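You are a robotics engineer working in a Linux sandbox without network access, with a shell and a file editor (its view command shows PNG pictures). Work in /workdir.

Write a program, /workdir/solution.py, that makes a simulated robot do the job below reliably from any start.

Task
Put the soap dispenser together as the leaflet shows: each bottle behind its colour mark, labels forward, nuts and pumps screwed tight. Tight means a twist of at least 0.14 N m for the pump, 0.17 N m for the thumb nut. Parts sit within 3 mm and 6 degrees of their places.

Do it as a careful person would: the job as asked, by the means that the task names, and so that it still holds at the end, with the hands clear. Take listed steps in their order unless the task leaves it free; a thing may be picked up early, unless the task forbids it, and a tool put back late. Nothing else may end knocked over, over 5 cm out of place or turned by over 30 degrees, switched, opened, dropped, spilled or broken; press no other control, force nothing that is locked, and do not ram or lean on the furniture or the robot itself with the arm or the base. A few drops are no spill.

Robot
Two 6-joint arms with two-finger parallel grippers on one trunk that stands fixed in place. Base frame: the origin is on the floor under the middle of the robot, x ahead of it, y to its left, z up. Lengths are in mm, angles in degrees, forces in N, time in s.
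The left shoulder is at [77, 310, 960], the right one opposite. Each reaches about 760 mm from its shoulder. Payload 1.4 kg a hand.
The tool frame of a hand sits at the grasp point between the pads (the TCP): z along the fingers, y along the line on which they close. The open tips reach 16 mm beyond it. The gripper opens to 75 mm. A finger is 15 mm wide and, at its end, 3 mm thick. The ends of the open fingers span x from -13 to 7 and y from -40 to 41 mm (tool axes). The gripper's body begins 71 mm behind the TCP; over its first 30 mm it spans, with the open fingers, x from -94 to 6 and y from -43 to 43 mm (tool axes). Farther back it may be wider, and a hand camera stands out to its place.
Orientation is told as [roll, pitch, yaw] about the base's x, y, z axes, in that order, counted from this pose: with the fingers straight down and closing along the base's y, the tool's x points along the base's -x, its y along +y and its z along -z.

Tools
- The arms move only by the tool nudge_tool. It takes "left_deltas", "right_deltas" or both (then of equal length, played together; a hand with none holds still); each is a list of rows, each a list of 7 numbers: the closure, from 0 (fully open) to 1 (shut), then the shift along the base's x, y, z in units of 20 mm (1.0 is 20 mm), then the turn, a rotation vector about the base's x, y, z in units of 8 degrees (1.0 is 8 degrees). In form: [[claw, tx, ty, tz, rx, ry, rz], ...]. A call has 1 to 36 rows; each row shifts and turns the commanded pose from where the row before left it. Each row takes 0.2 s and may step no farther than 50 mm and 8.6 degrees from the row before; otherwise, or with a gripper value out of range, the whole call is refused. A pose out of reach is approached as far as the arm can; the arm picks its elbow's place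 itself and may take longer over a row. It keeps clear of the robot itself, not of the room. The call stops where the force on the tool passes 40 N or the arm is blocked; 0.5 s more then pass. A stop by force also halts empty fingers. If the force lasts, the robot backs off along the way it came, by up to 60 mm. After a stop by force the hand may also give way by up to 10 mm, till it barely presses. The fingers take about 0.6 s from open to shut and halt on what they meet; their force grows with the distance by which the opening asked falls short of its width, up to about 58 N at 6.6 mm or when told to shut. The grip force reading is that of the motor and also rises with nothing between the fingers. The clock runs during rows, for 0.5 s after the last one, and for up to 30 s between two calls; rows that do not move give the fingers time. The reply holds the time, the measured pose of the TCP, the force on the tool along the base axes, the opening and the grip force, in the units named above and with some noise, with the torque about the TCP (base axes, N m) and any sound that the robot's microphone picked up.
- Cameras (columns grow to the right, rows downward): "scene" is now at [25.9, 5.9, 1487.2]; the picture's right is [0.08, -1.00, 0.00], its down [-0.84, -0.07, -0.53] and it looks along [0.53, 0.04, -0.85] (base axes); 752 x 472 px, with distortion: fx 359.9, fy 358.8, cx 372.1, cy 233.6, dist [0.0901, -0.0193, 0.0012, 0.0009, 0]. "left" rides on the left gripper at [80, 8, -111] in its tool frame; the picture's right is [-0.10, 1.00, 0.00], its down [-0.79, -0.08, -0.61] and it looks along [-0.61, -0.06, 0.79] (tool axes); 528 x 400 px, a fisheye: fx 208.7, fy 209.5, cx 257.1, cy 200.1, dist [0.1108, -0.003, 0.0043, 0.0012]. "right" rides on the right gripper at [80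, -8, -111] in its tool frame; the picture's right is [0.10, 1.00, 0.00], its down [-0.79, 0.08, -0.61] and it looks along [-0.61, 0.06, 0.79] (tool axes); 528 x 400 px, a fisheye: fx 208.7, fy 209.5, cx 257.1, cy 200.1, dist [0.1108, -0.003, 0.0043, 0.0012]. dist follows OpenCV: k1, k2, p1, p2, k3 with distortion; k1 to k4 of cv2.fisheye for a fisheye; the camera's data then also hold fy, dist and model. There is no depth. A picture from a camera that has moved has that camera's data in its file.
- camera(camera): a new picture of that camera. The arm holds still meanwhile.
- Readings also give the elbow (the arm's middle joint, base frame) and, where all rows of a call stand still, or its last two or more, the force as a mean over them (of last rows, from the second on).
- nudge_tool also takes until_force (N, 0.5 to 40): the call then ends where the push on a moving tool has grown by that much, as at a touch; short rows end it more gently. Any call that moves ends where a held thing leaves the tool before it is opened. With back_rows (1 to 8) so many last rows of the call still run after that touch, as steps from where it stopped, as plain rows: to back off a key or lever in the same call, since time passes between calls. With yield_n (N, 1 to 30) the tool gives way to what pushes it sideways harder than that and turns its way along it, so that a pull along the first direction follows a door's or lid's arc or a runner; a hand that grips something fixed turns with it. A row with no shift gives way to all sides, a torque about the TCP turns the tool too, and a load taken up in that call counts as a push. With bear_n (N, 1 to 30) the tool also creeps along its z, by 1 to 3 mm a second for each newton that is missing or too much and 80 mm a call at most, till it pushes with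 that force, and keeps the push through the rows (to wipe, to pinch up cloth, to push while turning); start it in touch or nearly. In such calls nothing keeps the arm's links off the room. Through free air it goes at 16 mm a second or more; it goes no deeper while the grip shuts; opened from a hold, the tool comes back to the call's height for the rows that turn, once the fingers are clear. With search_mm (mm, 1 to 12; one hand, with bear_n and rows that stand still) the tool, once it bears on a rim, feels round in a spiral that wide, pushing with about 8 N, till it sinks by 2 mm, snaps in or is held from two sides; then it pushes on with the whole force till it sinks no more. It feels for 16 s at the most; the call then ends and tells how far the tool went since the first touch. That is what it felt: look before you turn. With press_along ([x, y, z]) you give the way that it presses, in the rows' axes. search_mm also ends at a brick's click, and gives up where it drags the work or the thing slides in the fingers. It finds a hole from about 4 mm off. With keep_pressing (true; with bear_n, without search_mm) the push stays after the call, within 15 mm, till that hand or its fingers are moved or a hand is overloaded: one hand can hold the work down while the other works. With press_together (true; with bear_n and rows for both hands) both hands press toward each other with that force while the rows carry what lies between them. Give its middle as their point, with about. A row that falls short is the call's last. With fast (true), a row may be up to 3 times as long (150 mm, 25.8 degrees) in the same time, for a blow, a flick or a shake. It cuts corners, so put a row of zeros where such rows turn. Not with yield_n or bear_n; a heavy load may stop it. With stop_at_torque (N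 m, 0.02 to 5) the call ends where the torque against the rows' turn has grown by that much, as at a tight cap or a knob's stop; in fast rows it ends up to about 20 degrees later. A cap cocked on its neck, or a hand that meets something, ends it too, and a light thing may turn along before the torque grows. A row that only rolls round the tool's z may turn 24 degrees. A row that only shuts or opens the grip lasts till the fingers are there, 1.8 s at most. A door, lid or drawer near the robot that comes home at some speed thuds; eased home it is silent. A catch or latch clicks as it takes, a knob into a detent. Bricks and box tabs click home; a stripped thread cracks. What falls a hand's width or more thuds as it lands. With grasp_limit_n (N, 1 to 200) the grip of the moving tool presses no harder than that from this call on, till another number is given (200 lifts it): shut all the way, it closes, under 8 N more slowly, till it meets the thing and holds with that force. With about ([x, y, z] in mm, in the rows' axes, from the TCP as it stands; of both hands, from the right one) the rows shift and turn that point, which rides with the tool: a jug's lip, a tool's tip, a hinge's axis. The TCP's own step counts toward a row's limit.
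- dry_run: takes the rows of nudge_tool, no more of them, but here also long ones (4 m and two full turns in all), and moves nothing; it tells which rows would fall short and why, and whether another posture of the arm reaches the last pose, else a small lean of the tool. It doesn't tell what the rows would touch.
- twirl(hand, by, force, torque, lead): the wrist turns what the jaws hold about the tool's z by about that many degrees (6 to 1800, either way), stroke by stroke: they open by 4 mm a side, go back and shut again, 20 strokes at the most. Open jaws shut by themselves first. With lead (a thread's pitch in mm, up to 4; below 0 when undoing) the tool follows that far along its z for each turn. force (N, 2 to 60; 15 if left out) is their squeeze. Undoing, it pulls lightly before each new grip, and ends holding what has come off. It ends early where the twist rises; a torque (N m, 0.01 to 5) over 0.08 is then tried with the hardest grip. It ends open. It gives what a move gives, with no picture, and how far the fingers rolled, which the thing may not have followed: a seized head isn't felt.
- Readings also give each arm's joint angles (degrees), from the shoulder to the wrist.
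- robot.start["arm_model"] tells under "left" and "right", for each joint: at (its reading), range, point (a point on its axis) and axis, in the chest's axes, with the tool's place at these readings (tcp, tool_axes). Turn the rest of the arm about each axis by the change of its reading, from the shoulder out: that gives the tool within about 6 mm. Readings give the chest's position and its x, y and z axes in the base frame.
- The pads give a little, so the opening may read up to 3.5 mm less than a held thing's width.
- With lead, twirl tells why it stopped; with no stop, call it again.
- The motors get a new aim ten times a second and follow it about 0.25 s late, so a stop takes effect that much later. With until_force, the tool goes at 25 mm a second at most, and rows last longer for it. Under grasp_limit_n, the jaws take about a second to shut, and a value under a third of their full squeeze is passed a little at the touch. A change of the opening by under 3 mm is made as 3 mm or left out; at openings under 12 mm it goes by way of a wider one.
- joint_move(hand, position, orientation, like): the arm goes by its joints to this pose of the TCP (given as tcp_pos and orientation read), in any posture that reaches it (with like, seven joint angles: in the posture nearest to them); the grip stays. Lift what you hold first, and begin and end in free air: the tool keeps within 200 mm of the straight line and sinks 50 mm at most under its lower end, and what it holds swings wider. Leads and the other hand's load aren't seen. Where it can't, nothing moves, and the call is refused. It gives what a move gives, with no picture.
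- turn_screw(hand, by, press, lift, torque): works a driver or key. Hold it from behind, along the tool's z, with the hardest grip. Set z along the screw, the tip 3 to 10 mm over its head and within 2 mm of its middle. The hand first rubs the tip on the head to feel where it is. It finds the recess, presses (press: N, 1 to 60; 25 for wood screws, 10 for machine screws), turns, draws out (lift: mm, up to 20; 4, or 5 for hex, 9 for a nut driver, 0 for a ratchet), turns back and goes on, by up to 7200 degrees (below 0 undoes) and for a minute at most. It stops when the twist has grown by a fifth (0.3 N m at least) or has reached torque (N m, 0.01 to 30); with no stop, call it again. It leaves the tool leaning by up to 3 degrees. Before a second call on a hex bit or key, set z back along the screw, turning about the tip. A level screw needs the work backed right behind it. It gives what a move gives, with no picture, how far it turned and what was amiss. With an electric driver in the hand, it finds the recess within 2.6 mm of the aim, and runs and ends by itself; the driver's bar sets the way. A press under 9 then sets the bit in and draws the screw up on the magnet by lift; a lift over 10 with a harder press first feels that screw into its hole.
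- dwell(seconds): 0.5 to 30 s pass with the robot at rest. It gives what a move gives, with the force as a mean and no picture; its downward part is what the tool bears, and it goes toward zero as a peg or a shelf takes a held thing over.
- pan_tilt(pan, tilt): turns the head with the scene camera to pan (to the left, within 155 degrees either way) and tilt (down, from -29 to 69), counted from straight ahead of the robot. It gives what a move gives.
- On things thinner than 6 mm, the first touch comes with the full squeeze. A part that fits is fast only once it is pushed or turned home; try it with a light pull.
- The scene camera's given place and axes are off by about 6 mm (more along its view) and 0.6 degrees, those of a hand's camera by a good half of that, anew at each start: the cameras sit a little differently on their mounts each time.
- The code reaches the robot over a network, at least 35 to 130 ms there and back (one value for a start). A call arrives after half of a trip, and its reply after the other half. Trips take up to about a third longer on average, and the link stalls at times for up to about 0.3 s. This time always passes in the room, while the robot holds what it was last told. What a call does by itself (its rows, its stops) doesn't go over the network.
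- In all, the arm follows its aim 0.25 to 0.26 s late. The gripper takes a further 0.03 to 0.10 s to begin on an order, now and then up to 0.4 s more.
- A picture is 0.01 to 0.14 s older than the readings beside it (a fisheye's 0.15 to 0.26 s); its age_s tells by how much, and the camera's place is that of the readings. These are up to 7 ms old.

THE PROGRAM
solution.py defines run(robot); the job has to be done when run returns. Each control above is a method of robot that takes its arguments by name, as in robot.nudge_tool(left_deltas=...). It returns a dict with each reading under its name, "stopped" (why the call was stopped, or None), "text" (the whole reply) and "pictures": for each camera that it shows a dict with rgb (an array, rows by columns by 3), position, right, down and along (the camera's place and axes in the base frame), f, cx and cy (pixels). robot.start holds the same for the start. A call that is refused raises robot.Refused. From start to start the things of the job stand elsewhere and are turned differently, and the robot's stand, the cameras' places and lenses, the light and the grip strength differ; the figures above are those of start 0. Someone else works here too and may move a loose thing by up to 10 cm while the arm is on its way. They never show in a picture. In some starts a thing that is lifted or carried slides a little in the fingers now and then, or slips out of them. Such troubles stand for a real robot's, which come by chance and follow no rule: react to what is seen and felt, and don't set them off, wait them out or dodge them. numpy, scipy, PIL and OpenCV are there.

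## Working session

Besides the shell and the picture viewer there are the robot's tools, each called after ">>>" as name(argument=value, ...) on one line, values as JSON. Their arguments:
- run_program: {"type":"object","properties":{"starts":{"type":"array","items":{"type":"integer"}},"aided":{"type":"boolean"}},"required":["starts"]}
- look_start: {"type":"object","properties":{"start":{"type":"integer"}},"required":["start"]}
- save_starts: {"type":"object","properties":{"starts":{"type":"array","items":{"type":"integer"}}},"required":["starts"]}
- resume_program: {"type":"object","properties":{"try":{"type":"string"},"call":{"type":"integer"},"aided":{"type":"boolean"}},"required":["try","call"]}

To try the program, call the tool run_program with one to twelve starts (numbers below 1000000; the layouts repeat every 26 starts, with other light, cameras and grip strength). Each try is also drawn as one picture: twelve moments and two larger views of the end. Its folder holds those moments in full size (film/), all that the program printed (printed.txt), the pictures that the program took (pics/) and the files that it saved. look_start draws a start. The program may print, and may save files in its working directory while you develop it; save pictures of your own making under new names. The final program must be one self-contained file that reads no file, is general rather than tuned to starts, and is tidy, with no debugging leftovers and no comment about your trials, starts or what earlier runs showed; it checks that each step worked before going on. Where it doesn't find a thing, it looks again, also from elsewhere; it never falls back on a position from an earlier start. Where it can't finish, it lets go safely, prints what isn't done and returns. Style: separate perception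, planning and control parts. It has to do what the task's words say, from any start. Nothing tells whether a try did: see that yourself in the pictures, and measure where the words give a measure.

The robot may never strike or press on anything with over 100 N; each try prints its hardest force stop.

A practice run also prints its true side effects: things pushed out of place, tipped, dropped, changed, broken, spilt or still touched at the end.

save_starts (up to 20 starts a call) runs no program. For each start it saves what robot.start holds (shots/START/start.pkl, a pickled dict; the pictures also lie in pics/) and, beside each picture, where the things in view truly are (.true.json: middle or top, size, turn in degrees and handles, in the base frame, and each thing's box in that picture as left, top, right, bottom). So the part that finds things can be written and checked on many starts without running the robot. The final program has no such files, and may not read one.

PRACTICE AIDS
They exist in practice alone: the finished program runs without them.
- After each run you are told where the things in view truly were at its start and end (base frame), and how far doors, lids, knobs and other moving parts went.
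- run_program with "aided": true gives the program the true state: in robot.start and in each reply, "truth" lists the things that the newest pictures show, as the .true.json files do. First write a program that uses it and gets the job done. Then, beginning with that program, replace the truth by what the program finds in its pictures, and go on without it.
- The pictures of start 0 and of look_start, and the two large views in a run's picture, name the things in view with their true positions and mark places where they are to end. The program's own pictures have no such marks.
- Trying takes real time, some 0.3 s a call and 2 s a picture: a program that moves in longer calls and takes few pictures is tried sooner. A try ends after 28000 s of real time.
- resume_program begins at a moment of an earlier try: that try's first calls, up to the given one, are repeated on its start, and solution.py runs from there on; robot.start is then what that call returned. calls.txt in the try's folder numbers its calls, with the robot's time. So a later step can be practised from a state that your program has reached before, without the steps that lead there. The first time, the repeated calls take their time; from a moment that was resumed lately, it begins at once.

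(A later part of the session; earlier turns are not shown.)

```bash
cd /workdir; wc -l src/*.py; cat mk.sh; ls runs | tail -12; df -h /workdir | tail -1
```

```text
   185 src/m1_geometry.py
   240 src/m2_shapes.py
   173 src/m3_vision.py
   273 src/m4_world.py
   253 src/m5_finder.py
   285 src/m6_plan.py
   148 src/m7_arm.py
   358 src/m8_hands.py
   339 src/m9_job.py
  2254 total
#!/bin/bash
# mk.sh experiment.py : build an experimental solution.py
cd /workdir; cat src/m*.py tmp/devtools.py "$@" > solution.py
024_start29
024_start30
024_start31
024_start32
024_start33
025_start26
026_start26
026_start27
026_start31
026_start32
026_start38
026_start39
/dev/vda        252G  4.0G   78G   5% /
```

```bash
cd /workdir; cat src/m9_job.py
```

```text
# ==================================================================================================
# Planning: the job
# ==================================================================================================

TRIES = 5                 # at each step
HEAD_PANS, HEAD_TILT = (12, -12, 34), 58
SURE = 0.975              # the odds at which a label's side counts as known
NECK_TOP = BASE[2] + BOTTLE_TOP - THREADS["pump"].seat        # over a pump's seat

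BOTTLE_FEED = Feed(35, 1.5, ((16, 23), (-2, 5)))
PLATE_FEED = Feed(28, 1.2, ((15, 21.5), (-1, 9)))
NUT_FEED = Feed(13, 0.7, ((-1, 8.4),))
TUBE_FEED = Feed(NECK_TOP + TUBE + 8, 2.5, ((NECK_TOP + TUBE - 16, NECK_TOP + TUBE - 6),))
COLLAR_FEED = Feed(NECK_TOP + 4, 1.0, ((-2, 11),))
NUT_START = 60.0          # a turn that makes a nut's thread hold
NOZZLE_START = 2.0        # a pump is tight after two turns and this much more
PAN_LEAN = 16.0
PAN_SLIDES = ((3.0, -5, -4, -6), (3.0, 10, -4, -7), (-1.0, 8, -4, -6), (-0.5, 6, 10, -7))    # arguments of tipped_pan


def tipped_pan(end, pitch, along, forward, up):
    """The pan in the holder's frame, tipped onto the front corner at one end and shifted toward that corner."""
    tipped = about((end * PAN[0], -PAN[1], 0), turned(x=PAN_LEAN) @ turned(y=end * pitch))
    return moved(end * along, PAN_Y - forward, BASE[2] + up) @ tipped


class Job:
    """The leaflet's steps. Each one first looks at how far it has got, so it can be tried again."""

    def __init__(self, robot):
        self.robot, self.world = robot, World(robot.start)
        self.watch = Watch(robot, self.world)
        self.hands = Hands(robot, self.world, self.watch)

    def steps(self):
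        """What to do, by which method, and with which arguments."""
        return [("find the parts", self.get_acquainted), ("stand the holder within reach", self.stand_holder),
                *((f"put the {name} in", self.fit_bottle, name) for name in ("green bottle", "white bottle", "orange bottle")),
                ("put the lock plate on", self.fit_plate),
                *((f"screw the {name} on", self.fit_nut, name) for name in NUTS),
                *((f"screw the {name} on", self.fit_pump, name) for name in PUMPS),
                ("put the drip pan in", self.fit_pan), ("check the dispenser", self.check)]

    def run(self):
        steps = self.steps()
        while steps and self.attempt(*steps[0]):
            steps.pop(0)
        print("Not done: " + "; ".join(step[0] for step in steps) if steps else "The dispenser is put together.")

    def attempt(self, what, method, *arguments):
        for tries in range(TRIES):
            try:
                if tries:
                    self.hands.clear()
                    self.watch.survey()
                method(*arguments)
                return True
            except (Trouble, self.robot.Refused) as trouble:
                print(f"Could not {what}: {trouble}.")
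        with contextlib.suppress(Trouble, self.robot.Refused):
            self.hands.clear()
        return False

    # ---- looking

    def look_from(self, hand, place, worth):
        """Go to the view that is worth most. Returns whether there was one."""
        tool = choose_view(self.watch, hand, place, worth)
        if tool is not None:
            self.hands.travel(hand, tool)
            self.hands.arms[hand].open(FULL_OPENING)
        return tool is not None

    def locate(self, *names):
        """Search for those of these things whose place is not known, with the head and then with the hands."""
        world = self.world
        for pan in HEAD_PANS:
            if not world.shapes.keys() >= set(names):
                self.hands.park(*SIDE)
                self.robot.pan_tilt(pan=pan, tilt=HEAD_TILT)
                self.watch.survey()
        for name in names:
            if name not in world.shapes and not (world.shapes and self.search_by_hand(name)):
                raise Trouble(f"the {name} is nowhere to be seen")

    def search_by_hand(self, name):
        world = self.world
        places = [world.pose(other)[:3, 3] for other in (name, "holder", "pump board", "bottle board") if other in world.nodes]
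        for place in places:
            hand = nearest_hand(place)
            unseen = grid(place[0] + np.arange(-120, 121, 20), place[1] + np.arange(-120, 121, 20), [TABLE + 15])

            def shown(view):
                return (view.free[view.index(view.project(unseen))] > 0) & view.unhidden(unseen, world.solids())

            for _ in range(2):
                if len(unseen) > 20 and self.look_from(hand, place, lambda view: shown(view).sum()):
                    view = self.watch.picture(hand)
                    self.watch.learn(view)
                    if self.watch.search(view, name, (place[:2] - 140, place[:2] + 140)):
                        return True
                    unseen = unseen[~shown(view)]
        return False

    def get_acquainted(self):
        """Find the parts, then let each hand look at those on its side, which calibrates its arm."""
        self.locate("holder")
        places = [pose[:3, 3] for _, pose in self.world.solids()]
        for hand in ("right", "left"):
            middle = np.mean([place for place in places if nearest_hand(place) == hand] or places, 0)
            radius = np.clip(length(middle[:2] - shoulder(hand)[:2]) - 50, 280, 390)
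            point, good = from_polar(hand, (radius, bearing(hand, middle), 950, 0, 0, 0))[:3, 3], 0
            for spin in (-45, 45, 0, -80, 80):
                if good < 2:
                    self.hands.travel(hand, viewing_pose(hand, point, 10, spin))
                    good += len(self.watch.see(hand)) > 1
            if good < 2:
                raise Trouble(f"the {hand} camera does not show the parts")

    def read_label(self, name):
        """The side of a bottle that bears its label. Looks from as many places as that takes."""
        world, labels = self.world, self.watch.labels

        def worth(view):
            odds, total = label_odds(labels[name]), 0.0
            for k in np.flatnonzero(odds > 0.01):
                sharpness = label_pixels(view, world.pose(name) @ turned(z=90 * k), others)[1]
                total += odds[k] * np.clip(sharpness - 0.22, 0, 0.4)
            return total and total * view.outline(world.shapes[name], world.pose(name)).share

        for _ in range(6):
            place, others = world.pose(name)[:3, 3], world.solids(name)
            if label_odds(labels[name]).max() > SURE or not self.look_from(nearest_hand(place), place, worth):
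                break
            self.watch.see(nearest_hand(place), name)
        return int(labels[name].argmax())

    def inspect(self, hand, name):
        """Look at a part once more, from a side that differs from where the hand's camera is now."""
        world, pose = self.world, self.world.pose(name)
        before, others = world.pose(hand + " camera")[:3, 3] - pose[:3, 3], world.solids(name)

        def worth(view):
            sight = view.pose[:3, 3] - pose[:3, 3]
            apart = length(np.cross(sight, before)) / length(sight) / length(before)
            return apart * view.outline(world.shapes[name], pose, others).share / length(sight)

        if self.look_from(hand, pose[:3, 3], worth):
            self.watch.see(hand, name)

    def sits(self, name, seat, across=2.7, up=1.5, tilt=3.0):
        """Whether a part is on the holder, close to a seat that is given in the holder's frame."""
        if name not in self.world.shapes or self.world.parent(name) != "holder":
            return False
        off, period = inverse(seat) @ self.world.pose(name, "holder"), self.world.shapes[name].period
        turn = wrap(heading(off), 360 if name in MARKS else period)
        return length(off[:2, 3]) < across and abs(off[2, 3]) < up and lean(off) < tilt and abs(turn) < 5.5

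    def rest(self, name, seat):
        """Having seen that a part sits, believe that it lies flat at its seat's height."""
        pose = self.world.pose(name, "holder")
        self.world.put(name, upright(*pose[:2, 3], seat[2, 3], heading(pose)), spread_on_plane(0.5, 0.5), "holder")

    # ---- the steps

    def stand_holder(self):
        world = self.world
        for _ in range(3):
            self.locate("holder")
            pose, goal = world.pose("holder"), choose_holder_place(world)
            now, then = reach_margin(np.array([(*T[:2, 3], heading(T)) for T in (pose, goal)]))
            if now > 3 or then < now + 10:
                return
            self.hands.drag(choose_grasp(world, "holder", [Way(goal, [blend(pose, goal, s) for s in (0.5, 1)], 0)]))

    def ways_to(self, seat, heights, cost=0.0):
        """The way straight down to a seat that is given in the holder's frame."""
        return Way(seat, [moved(z=z) @ self.world.pose("holder") @ seat for z in heights], cost)

    def bottle_ways(self, name, side):
        """Into the pocket from its front or back. A wrong turn is a stopgap, to be put right by a second grasp."""
        ways = []
        for k in range(4):
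            seat = moved(MARKS[name], ROW, BASE[2]) @ turned(z=-90 * k)
            if k == side or not self.sits(name, seat):
                down = self.ways_to(seat, (BOTTLE_FEED.hover + 8, 0), 0 if k == side else 60 + 10 * ((k - side) % 2 == 0))
                ways += [down._replace(poses=[self.world.pose("holder") @ moved(0, y, BOTTLE_FEED.hover + 14) @ seat,
                                              *down.poses]) for y in (-65, 65)]
        return sorted(ways, key=lambda way: way.cost)

    def fit_bottle(self, name):
        world, hands = self.world, self.hands
        self.locate("holder", name)
        for _ in range(4):
            side = self.read_label(name)
            seat = moved(MARKS[name], ROW, BASE[2]) @ turned(z=-90 * side)
            if self.sits(name, seat):
                self.rest(name, seat)
                return
            plan, in_pocket = choose_grasp(world, name, self.bottle_ways(name, side)), world.parent(name) == "holder"
            hand, entry = plan.hand, inverse(world.pose("holder")) @ plan.way.poses[0]
            hands.take(name, plan)
            if in_pocket:
                out = upright(*entry[:3, 3], heading(world.pose(name, "holder")))
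                hands.shift(hand, name, world.pose(name), world.pose("holder") @ out, 8)
            hands.bring(hand, name, world.pose("holder") @ entry)
            if self.watch.labels[name].argmax() != side:
                raise Trouble("its label is on another side")
            hover = moved(z=BOTTLE_FEED.hover + 6) @ plan.way.seat
            hands.shift(hand, name, world.pose("holder") @ entry, world.pose("holder") @ hover, 8)
            hands.feed(hand, name, lambda: world.pose("holder") @ plan.way.seat, grid([-20, 20], [-20, 20], [0]), BOTTLE_FEED)
            hands.let_go(hand, name, "holder", plan.way.seat)
            self.watch.see(hand, name)
        raise Trouble("it does not sit as it should")

    def fit_plate(self):
        world, hands, seat = self.world, self.hands, moved(0, ROW, POST_TOP)
        self.locate("holder", "plate")
        if not self.sits("plate", seat, tilt=1.5):
            plan = choose_grasp(world, "plate", [self.ways_to(seat @ turned(z=yaw), (45, 0)) for yaw in (0, 180)])
            hands.take("plate", plan)
            hands.bring(plan.hand, "plate", moved(z=45) @ world.pose("holder") @ plan.way.seat)
            hands.feed(plan.hand, "plate", lambda: world.pose("holder") @ plan.way.seat,
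                       grid([-POST, POST], [0], [0]), PLATE_FEED)
            hands.let_go(plan.hand, "plate", "holder", moved(z=1) @ plan.way.seat, (1, 1, 2.5, 2, 1.5, 1))
            self.watch.see(plan.hand, "plate")
            if not self.sits("plate", seat, tilt=1.5):
                self.inspect(plan.hand, "plate")
            if not self.sits("plate", seat, tilt=1.5):
                raise Trouble("it does not lie on the posts")
        self.rest("plate", seat)

    def is_threaded(self, name, axis, highest):
        """Whether a part stands on a thread whose seat is given in the holder's frame."""
        if name not in self.world.shapes or self.world.parent(name) != "holder":
            return False
        off = inverse(axis) @ self.world.pose(name, "holder")
        return length(off[:2, 3]) < 2.7 and -1.5 < off[2, 3] < highest and lean(off) < 5

    def fit_nut(self, name):
        world, hands = self.world, self.hands
        seat = moved(POST * (2 * NUTS.index(name) - 1), ROW, THREADS["nut"].seat)
        self.locate("holder", name)
        if not self.is_threaded(name, seat, 8.4):
            ways = [self.ways_to(seat @ turned(z=yaw), (30, 0)) for yaw in range(0, 360, 10)]
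            ways = [way._replace(poses=[*way.poses, way.poses[-1] @ turned(z=-NUT_START)]) for way in ways]
            plan = choose_grasp(world, name, ways)
            hands.take(name, plan)
            hands.bring(plan.hand, name, moved(z=30) @ world.pose("holder") @ plan.way.seat)
            hands.feed(plan.hand, name, lambda: world.pose("holder") @ plan.way.seat, np.zeros((1, 3)), NUT_FEED)
            hands.leave_on_thread(plan.hand, name, world.pose("holder") @ plan.way.seat, NUT_FEED.steps[-1][0], NUT_START)
            self.watch.see(plan.hand, name)
            if not self.is_threaded(name, seat, 8.4):
                raise Trouble("it did not take the thread")
        Screwing(hands, name).tighten()
        self.rest(name, seat)

    def neck_seat(self, bottle, yaw=0.0):
        """Where a pump sits on a bottle, in the holder's frame."""
        return upright(*carry(self.world.pose(bottle, "holder"), (0, 0, SHOULDER))[:2], THREADS["pump"].seat, yaw)

    def fit_pump(self, name):
        """The pumps go on from the bottle farthest from their board, so the hand need not reach over one."""
        world, hands = self.world, self.hands
        self.locate("holder", name, *MARKS)
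        bottle = next((bottle for bottle in MARKS if self.is_threaded(name, self.neck_seat(bottle), 11)), None)
        if bottle is None:
            bare = [bottle for bottle in MARKS
                    if not any(self.is_threaded(pump, self.neck_seat(bottle), 11) for pump in PUMPS)]
            bottle = max(bare, key=lambda bottle: length(world.pose(bottle)[:3, 3] - shoulder("right")))
            plan = choose_grasp(world, name, [self.ways_to(self.neck_seat(bottle, -yaw), (TUBE_FEED.hover + 6, 0), yaw / 60)
                                              for yaw in range(10, 360, 10)])

            def seat():
                return world.pose("holder") @ self.neck_seat(bottle, heading(plan.way.seat))

            hands.take(name, plan)
            hands.bring(plan.hand, name, moved(z=TUBE_FEED.hover + 6) @ seat())
            hands.feed(plan.hand, name, seat, np.array([(0, 0, -TUBE), (0, 0, 0)]), TUBE_FEED)
            hands.shift(plan.hand, name, moved(z=TUBE_FEED.steps[-1][0]) @ seat(), moved(z=COLLAR_FEED.hover + 4) @ seat(), 6)
            hands.feed(plan.hand, name, seat, np.zeros((1, 3)), COLLAR_FEED)
            hands.leave_on_thread(plan.hand, name, seat(), 0, 0)
            world.loosen(bottle, spread_on_plane(0.5, 1.5))
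            self.watch.see(plan.hand, name)
            if not self.is_threaded(name, self.neck_seat(bottle), 11):
                raise Trouble("it does not stand on the neck")
        screwing = Screwing(hands, name)
        if screwing.height > 5.5:
            screwing.point(NOZZLE_START)
        world.loosen(bottle, spread_on_plane(0.5, 1.5))
        screwing.tighten()
        world.loosen(bottle, spread_on_plane(0.5, 1.5))

    def pan_lies_flat(self):
        if not self.sits("pan", moved(0, PAN_Y, BASE[2]), up=3, tilt=6):
            return False
        corners = carry(self.world.pose("pan", "holder"), grid([-1, 1], [-1, 1], [0]) * PAN)
        return corners[:, 2].max() < BASE[2] + 2.3

    def fit_pan(self):
        """The bottles leave room only for a leaning hand. So the pan is set down on a corner, slid against
        the rim's end, laid on its front edge, slid against the rim's front, and let go."""
        world, hands = self.world, self.hands
        self.locate("holder", "pan")
        if self.pan_lies_flat():
            return
        ways = [self.ways_to(tipped_pan(end, *PAN_SLIDES[0][:3], 0) @ turned(z=yaw), (0,)) for end in (-1, 1) for yaw in (0, 180)]
        ways = [way._replace(poses=[world.pose("holder") @ moved(0, -18, 45) @ way.seat, *way.poses]) for way in ways]
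        plan = choose_grasp(world, "pan", ways)
        hand, landing = plan.hand, plan.way.seat
        end, flip = np.sign(landing[0, 2]), turned(z=180 * (landing[0, 0] < 0))

        def over(y, z):
            return world.pose("holder") @ moved(0, y, z) @ landing

        hands.take("pan", plan)
        hands.bring(hand, "pan", over(-18, 45))
        hands.shift(hand, "pan", over(-18, 45), over(-5, 18), 6)
        hands.line_up(hand, "pan", lambda: over(-1, 12), grid([-1, 1], [0], [0]) * PAN, 1.8, "pan", "holder")
        stops = [over(-1, 12), *(world.pose("holder") @ tipped_pan(end, *slide) @ flip for slide in PAN_SLIDES)]
        for a, b in zip(stops, stops[1:]):
            hands.shift(hand, "pan", a, b, 3)
        hands.check_load(hand, "pan")
        hands.let_go(hand, "pan", "holder", moved(0, PAN_Y, BASE[2] + 1) @ flip, (2, 2, 2, 4, 1.5, 1))
        self.watch.see(hand, "pan")
        self.inspect(hand, "pan")
        if not self.pan_lies_flat():
            raise Trouble("it does not lie in its rim")

    def check(self):
        self.hands.park(*SIDE)
        gone = self.watch.learn(self.watch.picture("scene"))[1]
        amiss = [name for name in gone if not name.endswith("board")]
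        if amiss:
            raise Trouble("the head camera does not show in place: " + ", ".join(amiss))


def run(robot):
    Job(robot).run()
```

```bash
cd /workdir; cat src/m7_arm.py src/m8_hands.py
```

```text
# ==================================================================================================
# Control: one arm
# ==================================================================================================

TRAVEL_STEP = np.array([4.0, 4, 4, 6, 6, 8])      # degrees of each joint in one row
BACKSWING = np.array([0.9, 0.9, 0.9, 0.9, 1.2, 1.2])
FRICTION = np.array([[-0.38, -1.2, -0.85, -0.7, -0.65, -0.57], [0.38, 1.0, 0.7, 0.55, 0.6, 0.57]])


def joint_line(start, end):
    count = max(2, int(np.ceil((abs(end - start) / TRAVEL_STEP).max())))
    return [start + (end - start) * share for share in eased(count)]


def straight_line(start, end, step):
    span = max(length(end[:3, 3] - start[:3, 3]), 2.5 * length(turn_vector(inverse(start) @ end)))
    return [blend(start, end, share) for share in eased(max(2, int(np.ceil(span / step))))]


class Arm:
    """One arm. It is sent to true poses; the world model turns them into motor angles.

    A joint stops short of its command by its friction, so each command leads by what that joint
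    was last seen to trail in that direction.
    """

    def __init__(self, robot, world, hand):
        self.robot, self.world, self.hand = robot, world, hand
        self.reply = robot.start
        self.command = read_pose(robot.start, hand)
        self.aim = self.joints.copy()
        self.way = np.ones(6)
        self.trail, self.unloaded_trail = FRICTION.copy(), FRICTION.copy()
        self.closure = 0.0

    @property
    def joints(self):
        return self.world.joints[self.hand]

    @property
    def pose(self):
        return self.world.pose(self.hand)

    @property
    def opening(self):
        return self.reply[self.hand + "_gripper_width"]

    @property
    def twist(self):
        """The torque (N m) against a clockwise turn about the vertical."""
        return self.reply[self.hand + "_wrist_torque"][2]

    def _send(self, commands, rest, play, **options):
        """Play commanded joint angles, one row each unless a step is too long for a row."""
        rows = []
        for joints in commands:
            pose = tool_at(self.hand, np.clip(joints, LOWEST - 1, HIGHEST + 1))
            shift, turn = pose[:3, 3] - self.command[:3, 3], turn_vector(pose @ inverse(self.command))
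            count = 1 + int(max(length(shift) / 49, length(turn) / 8.5))
            shift, turn = np.round(shift / count, 1), np.round(turn / count, 2)     # as the robot rounds them
            rows += [[self.closure, *(shift / 20).tolist(), *(turn / 8).tolist()]] * count
            self.command = frame(rotation(count * turn) @ self.command[:3, :3], self.command[:3, 3] + count * shift)
        rows += [[self.closure] + [0.0] * 6] * rest
        for first in range(0, len(rows), 36):
            self._read(self.robot.nudge_tool(**{self.hand + "_deltas": rows[first:first + 36]}, **options), play)

    def _read(self, reply, play):
        self.reply, reading = reply, read_pose(reply, self.hand)
        self.world.arm_moved(self.hand, joints_at(self.hand, reading), play, self.opening)
        if reply["stopped"]:
            self.command, self.aim = reading, self.joints.copy()
            raise Trouble(f"the {self.hand} arm was stopped: {reply['stopped']}")

    def _restate_command(self):
        """Rows are relative. If the free arm is farther off than friction explains, name the commanded pose."""
        off = joints_at(self.hand, self.command) - self.joints
        if max((FRICTION[0] - off).max(), (off - FRICTION[1]).max()) > 0.8:
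            with contextlib.suppress(self.robot.Refused):
                self._read(self.robot.joint_move(hand=self.hand, position=self.command[:3, 3].tolist(),
                                                 orientation=orientation(self.command).tolist(),
                                                 like=list(self.reply[self.hand + "_joint angles"])),
                           self.world.play[self.hand])

    def _follow(self, path, free):
        """Go through these motor angles. In free air, learn from where the joints end."""
        play, commands, run = self.world.play[self.hand], [], np.zeros(6)
        for joints in path:
            onward = (joints - self.aim) * self.way
            step = self.way * np.where(onward > -0.1, np.maximum(onward, 0), onward)
            run = np.where(step * self.way < 0, 0, run) + abs(step)
            self.way = np.where(step * self.way < 0, -self.way, self.way)
            self.aim = self.aim + step
            play = np.clip(play + step / 0.2, -1, 1)
            commands.append(self.aim + self.trail[(self.way > 0).astype(int), range(6)])
        self._send(commands, 2 + free, play)
        if free and self.closure < 1:
            self._restate_command()
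        if free:
            lag = np.clip(self.aim - self.joints, -1, 1)
            self.trail[(self.way > 0).astype(int), range(6)] += 0.6 * (run > 0.6) * lag
            self.trail = np.clip(self.trail, FRICTION - 1.6, FRICTION + 1.6)

    def _motor_joints(self, pose, play=np.zeros(6)):
        joints = self.world.motor_joints(self.hand, pose, play)
        if joint_room(joints) < min(-2, joint_room(self.joints) - 2):
            raise Trouble(f"a pose is out of the {self.hand} arm's reach")
        return joints

    def move(self, poses, free=True):
        self._follow([self._motor_joints(pose) for pose in poses], free)

    def slide(self, start, end, step=5.0, free=True):
        self.move(straight_line(start, end, step), free)

    def withdraw(self, shift):
        """Move by this shift, or as much of it as is within reach. Returns by how much the arm fell short of that."""
        poses = [self.pose, *straight_line(self.pose, moved(*shift) @ self.pose, 9.0)]
        rooms = [joint_room(self.world.motor_joints(self.hand, pose)) for pose in poses[1:]]
        poses = poses[:1 + (np.minimum.accumulate(rooms) > 0).sum()]
        self.move(poses[1:], free=self.closure < 1)
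        return length(poses[-1][:3, 3] - self.pose[:3, 3])

    def settle(self, pose):
        """Come to a pose from a little above it, with every joint moving, so that none is left stuck."""
        way = self._motor_joints(pose) - self.world.motor_joints(self.hand, moved(z=12) @ pose)
        way = np.where(abs(way) > 0.25, np.sign(way), (1, 1, 1, 1, -1, 1)) * np.maximum(abs(way), BACKSWING)
        end = self._motor_joints(pose, np.sign(way))
        self._follow(joint_line(self.aim, end - way) + [end - way * share for share in np.linspace(1, 0, 5)], True)

    def relax(self):
        """Stop pushing on what the hand touches."""
        slack = self.joints + FRICTION.mean(0)
        self._send(joint_line(joints_at(self.hand, self.command), slack), 2, self.world.play[self.hand])
        self.aim = self.joints.copy()

    def open(self, opening):
        closure = float(np.clip(1 - opening / FULL_OPENING, 0, 1))
        if closure != self.closure:
            if self.closure == 1:
                self.trail = self.unloaded_trail.copy()
            self.closure = closure
            self._send([], 3, self.world.play[self.hand])

    def shut(self, force):
        self.closure, self.unloaded_trail = 1.0, self.trail.copy()
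        self._send([], 3, self.world.play[self.hand], grasp_limit_n=force)


# ==================================================================================================
# Control: handling parts under the hand cameras
# ==================================================================================================

PADS = np.array([[0, -15, 8], [0, 15, 8]])        # points of the tool by which it is lined up
SWAY = (0.5, 0.2, 0.5, 0.5, 1.0, 0.5)             # how far a held part may settle in the grip unseen
SEATED = (1.0, 1.0, 1.5, 1.5, 1.5, 1.5)           # how far a part that was let go may be off
TIGHT = 0.25              # N m over the twist of free running: well above what either part needs

# A part goes in from a hover, where it is lined up so closely (mm). Each step then lowers it to a
# depth, and it has to get below a height to count as having gone in. All are counted from its seat.
Feed = namedtuple("Feed", "hover within steps")


def circling(pose, middle, radius):
    """Poses that go twice round a small circle about a pose while they rock about the vertical."""
    angles = np.linspace(0, 4 * np.pi, 19)[1:]
    radii = radius * np.sqrt(abs(np.sin(angles / 4)))
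    return [moved(r * np.cos(a), r * np.sin(a)) @ about(middle, turned(z=0.6 * r * np.sin(1.5 * a))) @ pose
            for a, r in zip(angles, radii)]


def steps_to(start, end):
    """Angles from just after the start to the end, close enough for one row each."""
    return np.linspace(start, end, 2 + int(abs(end - start) / 7.5))[1:]


class Hands:
    """Both arms: travelling, lining up, taking, feeding in and letting go."""

    def __init__(self, robot, world, watch):
        self.world, self.watch = world, watch
        self.arms = {hand: Arm(robot, world, hand) for hand in SIDE}
        self.parked = set()
        self.sources = {}         # the parent and the pose from which each part was taken

    # ---- getting about

    def park(self, *hands):
        for hand in hands:
            if hand not in self.parked:
                self.arms[hand].move(plan_route(self.world, hand, parking_pose(hand)))
                self.parked.add(hand)

    def travel(self, hand, pose):
        self.park(*(other for other in SIDE if other != hand))
        route = plan_route(self.world, hand, pose)
        self.parked.discard(hand)
        self.arms[hand].move(route)

    def miss(self, name, goal, points):
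        errors = carry(self.world.pose(name), points) - carry(goal, points)
        return max(length(errors[:, :2]).max(), abs(errors[:, 2]).max() / 2)

    def close_in(self, hand, name, goal, points, within):
        """Bring the tool, or the part in it, to a goal by the arm's readings."""
        for tries in range(5):
            if self.miss(name, goal, points) < within * (0.8 + 0.1 * tries):
                return
            self.arms[hand].settle(goal @ self.world.pose(hand, name))
            if tries and self.miss(name, goal, points) > 7:
                raise Trouble(f"something holds the {hand} hand back")

    def line_up(self, hand, name, goal, points, within, *expected):
        """The same under the hand's camera. The goal is a function, as the pictures make it better known."""
        for looks in range(6):
            self.close_in(hand, name, goal(), points, within * (1 + 0.12 * looks))
            self.watch.see(hand, *expected)
            if self.miss(name, goal(), points) < within * (1 + 0.15 * looks):
                return
        raise Trouble(f"the {hand} hand could not be lined up")

    # ---- taking and letting go

    def grips(self, hand, name):
        width = kind_of(name).width
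        return max(0.4 * width, width - 5.5) < self.arms[hand].opening < width + 3

    def shut_on(self, hand, name, force):
        self.arms[hand].shut(force)
        if not self.grips(hand, name):
            raise Trouble(f"the fingers did not close on the {name}")

    def grip(self, name, plan):
        world, kind, hand, arm = self.world, kind_of(name), plan.hand, self.arms[plan.hand]

        def over(height):
            return moved(z=height) @ world.pose(name) @ plan.grasp

        arm.open(kind.width + JAW_ROOM)
        self.travel(hand, over(kind.above + 15))
        world.loosen(name, spread_on_plane(1.5, 1.5))
        self.watch.see(hand, name)
        self.line_up(hand, hand, lambda: over(kind.above), PADS, 1.8, name)
        arm.slide(over(kind.above), over(0))
        self.shut_on(hand, name, kind.force)

    def take(self, name, plan):
        """Grip a part and lift it. The pads square it up; along them it stays as it was met."""
        world, hand, arm = self.world, plan.hand, self.arms[plan.hand]
        self.grip(name, plan)
        self.sources[name] = world.parent(name), world.pose(name, world.parent(name))
        along = (inverse(plan.grasp) @ world.pose(hand, name))[:3, 3] * (1, 0, 1)
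        world.put(name, inverse(plan.square @ moved(*along)), (1.5, 1, 1.5, 2, 2, 2), hand)
        self.lift(hand, name)
        self.check_load(hand, name)

    def lift(self, hand, name):
        """Raise a held part, at first only a little. One that does not come free is left where it is."""
        world, arm = self.world, self.arms[hand]
        arm.relax()
        height = arm.pose[2, 3] + kind_of(name).lift
        if arm.withdraw((0, 0, 24)) > 18 and self.grips(hand, name):
            self.let_go(hand, name, "holder", world.pose(name, "holder"), (2, 2, 3, 2, 2, 5))
            raise Trouble(f"the {name} sticks")
        arm.withdraw((0, 0, height - arm.pose[2, 3]))

    def check_load(self, hand, name, *expected):
        if not self.grips(hand, name):
            raise Trouble(f"the {name} slipped out")
        self.world.loosen(name, SWAY)
        self.watch.see(hand, name, *expected)

    def bring(self, hand, name, pose):
        """Carry a part to a pose near the holder, and look there."""
        self.travel(hand, pose @ self.world.pose(hand, name))
        self.world.loosen("holder", spread_on_plane(0.7, 0.3))
        self.check_load(hand, name, "holder")

    def shift(self, hand, name, start, end, step=4.0):
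        grip = self.world.pose(hand, name)
        self.arms[hand].slide(start @ grip, end @ grip, step, free=False)

    def let_go(self, hand, name, parent, pose, spread=SEATED):
        """Open the fingers, believe the part to have this pose on its parent, and draw back along its axis."""
        arm, up = self.arms[hand], self.world.pose(name)[:3, 2]
        arm.relax()
        arm.open(kind_of(name).release)
        self.world.put(name, pose, spread, parent)
        arm.withdraw(up * (kind_of(name).above + 17))

    def drag(self, plan):
        """Slide the holder by one of its walls, taking some of its weight off the table."""
        world, arm, kind = self.world, self.arms[plan.hand], KINDS["holder"]
        self.grip("holder", plan)
        grip, goal = world.pose(plan.hand, "holder"), plan.way.seat
        sent, aim = moved(z=kind.lift) @ world.pose("holder"), moved(z=kind.lift) @ goal
        arm.slide(arm.pose, sent @ grip, free=False)
        try:
            for _ in range(3):
                arm.slide(sent @ grip, aim @ grip, 6, free=False)
                now, sent = arm.pose @ inverse(grip), aim
                shift, turn = np.clip(goal[:2, 3] - now[:2, 3], -12, 12), np.clip(wrap(heading(goal) - heading(now)), -5, 5)
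                if length(shift) < 5 and abs(turn) < 3:
                    break
                aim = moved(*shift) @ aim @ turned(z=turn)
            arm.slide(sent @ grip, upright(*now[:2, 3], TABLE - 2, heading(now)) @ grip, free=False)
        finally:
            now = arm.pose @ inverse(grip)
            world.put("holder", upright(*now[:2, 3], TABLE, heading(now)), spread_on_plane(4, 3))
        self.let_go(plan.hand, "holder", None, world.pose("holder"), spread_on_plane(4, 3))
        self.watch.see(plan.hand, "holder")

    # ---- feeding parts in

    def feed(self, hand, name, seat, points, feed):
        """Lower a held part into its seat (a function, as the seat's pose keeps being learnt)."""
        def over(height):
            return moved(z=height) @ seat()

        def goes_in(depth, entered):
            for radius in (0, 1.2, 2.4, 3.6):
                if radius:
                    tool = over(depth - 5 * radius) @ self.world.pose(hand, name)
                    self.arms[hand].move(circling(tool, seat()[:3, 3], radius), free=False)
                self.check_load(hand, name, "holder")
                if (carry(self.world.pose(name), points) - carry(seat(), points))[:, 2].max() < entered:
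                    return True
            return False

        for _ in range(4):
            self.line_up(hand, name, lambda: over(feed.hover), points, feed.within, name, "holder")
            height = feed.hover
            for depth, entered in feed.steps:
                self.shift(hand, name, over(height), over(depth))
                height = depth
                if not goes_in(depth, entered):
                    break
            else:
                return
            self.shift(hand, name, over(height), over(feed.hover))
        raise Trouble(f"the {name} would not go in")

    def leave_on_thread(self, hand, name, seat, depth, angle):
        """Turn a part that is pressed on its thread by this angle, and let go."""
        world, grip = self.world, self.world.pose(hand, name)
        if angle:
            self.arms[hand].move([moved(z=depth) @ seat @ turned(z=-turn) @ grip for turn in steps_to(0, angle)], False)
        pose = world.pose(name, "holder")
        self.let_go(hand, name, "holder", upright(*pose[:3, 3], heading(pose)), (1, 1, 1.5, 1, 1, 3))

    # ---- getting out of trouble

    def put_back(self, hand, name):
        """Return a held part to where it was taken from."""
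        world, kind, (parent, pose) = self.world, kind_of(name), self.sources[name]

        def over(height):
            return moved(z=height) @ world.pose(parent) @ pose

        if world.pose(name)[2, 3] < world.pose("holder")[2, 3] + 125 + kind.lift:
            self.lift(hand, name)
        self.travel(hand, over(kind.lift) @ world.pose(hand, name))
        self.line_up(hand, name, lambda: over(kind.lift), part_points(world.shapes[name]), 3)
        self.shift(hand, name, over(kind.lift), over(-2))
        self.let_go(hand, name, parent, pose, spread_on_plane(3, 3))

    def set_down(self, hand, name):
        """Lower a held part until it touches something, and let go."""
        arm = self.arms[hand]
        goal = arm.pose
        while arm.pose[2, 3] - goal[2, 3] < 9 and goal[2, 3] > TABLE:
            goal = moved(z=-8) @ goal
            arm.move([goal], free=False)
        self.let_go(hand, name, None, self.world.pose(name))
        self.watch.suspects.add(name)

    def clear(self):
        """Whatever the hands were doing, leave them empty and parked."""
        world = self.world
        for hand, arm in self.arms.items():
            name = world.held(hand)
            for release in (self.put_back, self.set_down):
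                if name and world.held(hand) and self.grips(hand, name):
                    with contextlib.suppress(Trouble):
                        release(hand, name)
            if world.held(hand):
                world.put(name, world.pose(name), SEATED)
                world.forget(name)
            if arm.closure == 1:
                arm.relax()
                arm.open(arm.opening + 16)
            if hand not in self.parked:
                arm.withdraw((0, 0, 50))
        self.park(*SIDE)


class Screwing:
    """Turns a nut or a pump that stands on its thread, stroke by stroke."""

    def __init__(self, hands, name):
        self.hands, self.world, self.name = hands, hands.world, name
        self.kind, self.thread = kind_of(name), THREADS[name.split()[-1]]
        self.hand, self.tilt, self.first, self.last = choose_strokes(self.world, name)
        self.arm, self.hover = hands.arms[self.hand], max(self.thread.rise, self.kind.above)
        self.yaw = None           # of the hand, once it is at the part
        self.free_twists = [0.08]

    @property
    def height(self):
        """How far the part still is over its seat."""
        return self.world.pose(self.name, "holder")[2, 3] - self.thread.seat

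    def _around(self, yaw, rise=0.0):
        point = self.world.pose(self.name)[:3, 3] + (0, 0, self.thread.grip + rise)
        return grasp_pose(point, yaw, self.tilt, self.thread.pad)

    def _grip_yaw(self, end, sense):
        """The yaw nearest to one end of the strokes at which a nozzle lies in the gap between the fingers."""
        if self.world.shapes[self.name].period == 1:
            return end
        off = wrap(sense * (heading(self.world.pose(self.name)) + 90 - end) - 75, 180) + 75
        return end + sense * max(0.0, off - 15)

    def _grip(self, yaw, force):
        hands, arm, rise = self.hands, self.arm, self.thread.rise
        if self.yaw is None:
            rise = self.hover
            arm.open(self.kind.release)
            hands.travel(self.hand, self._around(yaw, rise + 5))
            hands.watch.see(self.hand, self.name)
        else:
            if rise:
                arm.slide(self._around(self.yaw), self._around(self.yaw, rise), 8)
            arm.move([self._around(turn, rise) for turn in steps_to(self.yaw, yaw)])
        if rise:
            hands.line_up(self.hand, self.hand, lambda: self._around(yaw, rise), PADS, 2.2, self.name)
            arm.slide(self._around(yaw, rise), self._around(yaw), 6)
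        hands.close_in(self.hand, self.hand, self._around(yaw), PADS, 4)
        hands.shut_on(self.hand, self.name, force)
        self.yaw = yaw

    def _release(self):
        self.arm.relax()
        self.arm.open(self.kind.release)
        self.hands.watch.see(self.hand, self.name)

    def _believe_turned(self, angle, sunk, spread):
        pose = moved(z=-sunk) @ self.world.pose(self.name, "holder") @ turned(z=angle)
        self.world.put(self.name, pose, spread, "holder")

    def point(self, goal):
        """Turn the part backward, which leaves it at the start of its thread, until it has this yaw in the holder."""
        def lacking():
            return wrap(goal - heading(self.world.pose(self.name, "holder")) - 175) + 175

        for _ in range(5):
            if lacking() < 2:
                return
            self._grip(self._grip_yaw(self.last, 1), 25)
            while lacking() > 2 and self.yaw < self.first - 2:
                end = min(self.first, self.yaw + (lacking() if lacking() < 20 else lacking() - 10))
                before = heading(self.arm.pose)
                self.arm.move([self._around(turn) for turn in steps_to(self.yaw, end)], free=False)
                self._believe_turned(heading(self.arm.pose) - before, 0, (0.5, 0.5, 0.5, 0.5, 0.5, 2))
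                self.hands.watch.see(self.hand, self.name)
                self.yaw = end
            if lacking() < 2:
                self._stroke()
                return self._release()
            self._release()

    def tighten(self):
        """Screw the part down until it resists with the twist that counts as tight."""
        force = 32.0
        for _ in range(int(16 / self.thread.pitch) + 6):
            self._grip(self._grip_yaw(self.first, -1), force)
            twists = self._stroke()
            self._release()
            if self.height < 1.2 and (twists > TIGHT).sum() > 1:
                self.arm.withdraw((0, 0, self.hover + 8))
                return
            if (twists > TIGHT / 2).sum() > 1:
                if force > 50:
                    break
                force += 10
        raise Trouble(f"the {self.name} did not come tight")

    def _stroke(self):
        """Turn clockwise, in small chunks near the seat. Returns the twists met."""
        arm, thread, start = self.arm, self.thread, self.yaw
        descent = thread.pitch / 360
        free_run = (self.height - 0.7 - 0.4 * thread.pitch) / descent
        followed, twists = 0.0, np.zeros(0)
        while self.yaw > self.last + 2 and (twists > TIGHT).sum() < 2:
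            left = free_run - (start - self.yaw)
            free = left > 2 * thread.chunk
            end = max(self.last, self.yaw - (min(90.0, left) if free else thread.chunk / (1 + 0.7 * (twists > TIGHT).any())))
            arm.move([self._around(turn, (turn - start) * descent - 1) for turn in steps_to(self.yaw, end)], free=False)
            twists = np.append(twists, arm.twist - np.median(self.free_twists))
            if free and twists[-1] < TIGHT:
                self.free_twists.append(arm.twist)
            followed += (self.yaw - end) * (twists[-1] < TIGHT)
            self.yaw = end
        self._believe_turned(-followed, followed * descent, (0.5, 0.5, 0.3 * thread.pitch, 0.3, 0.3, 6))
        return twists
```

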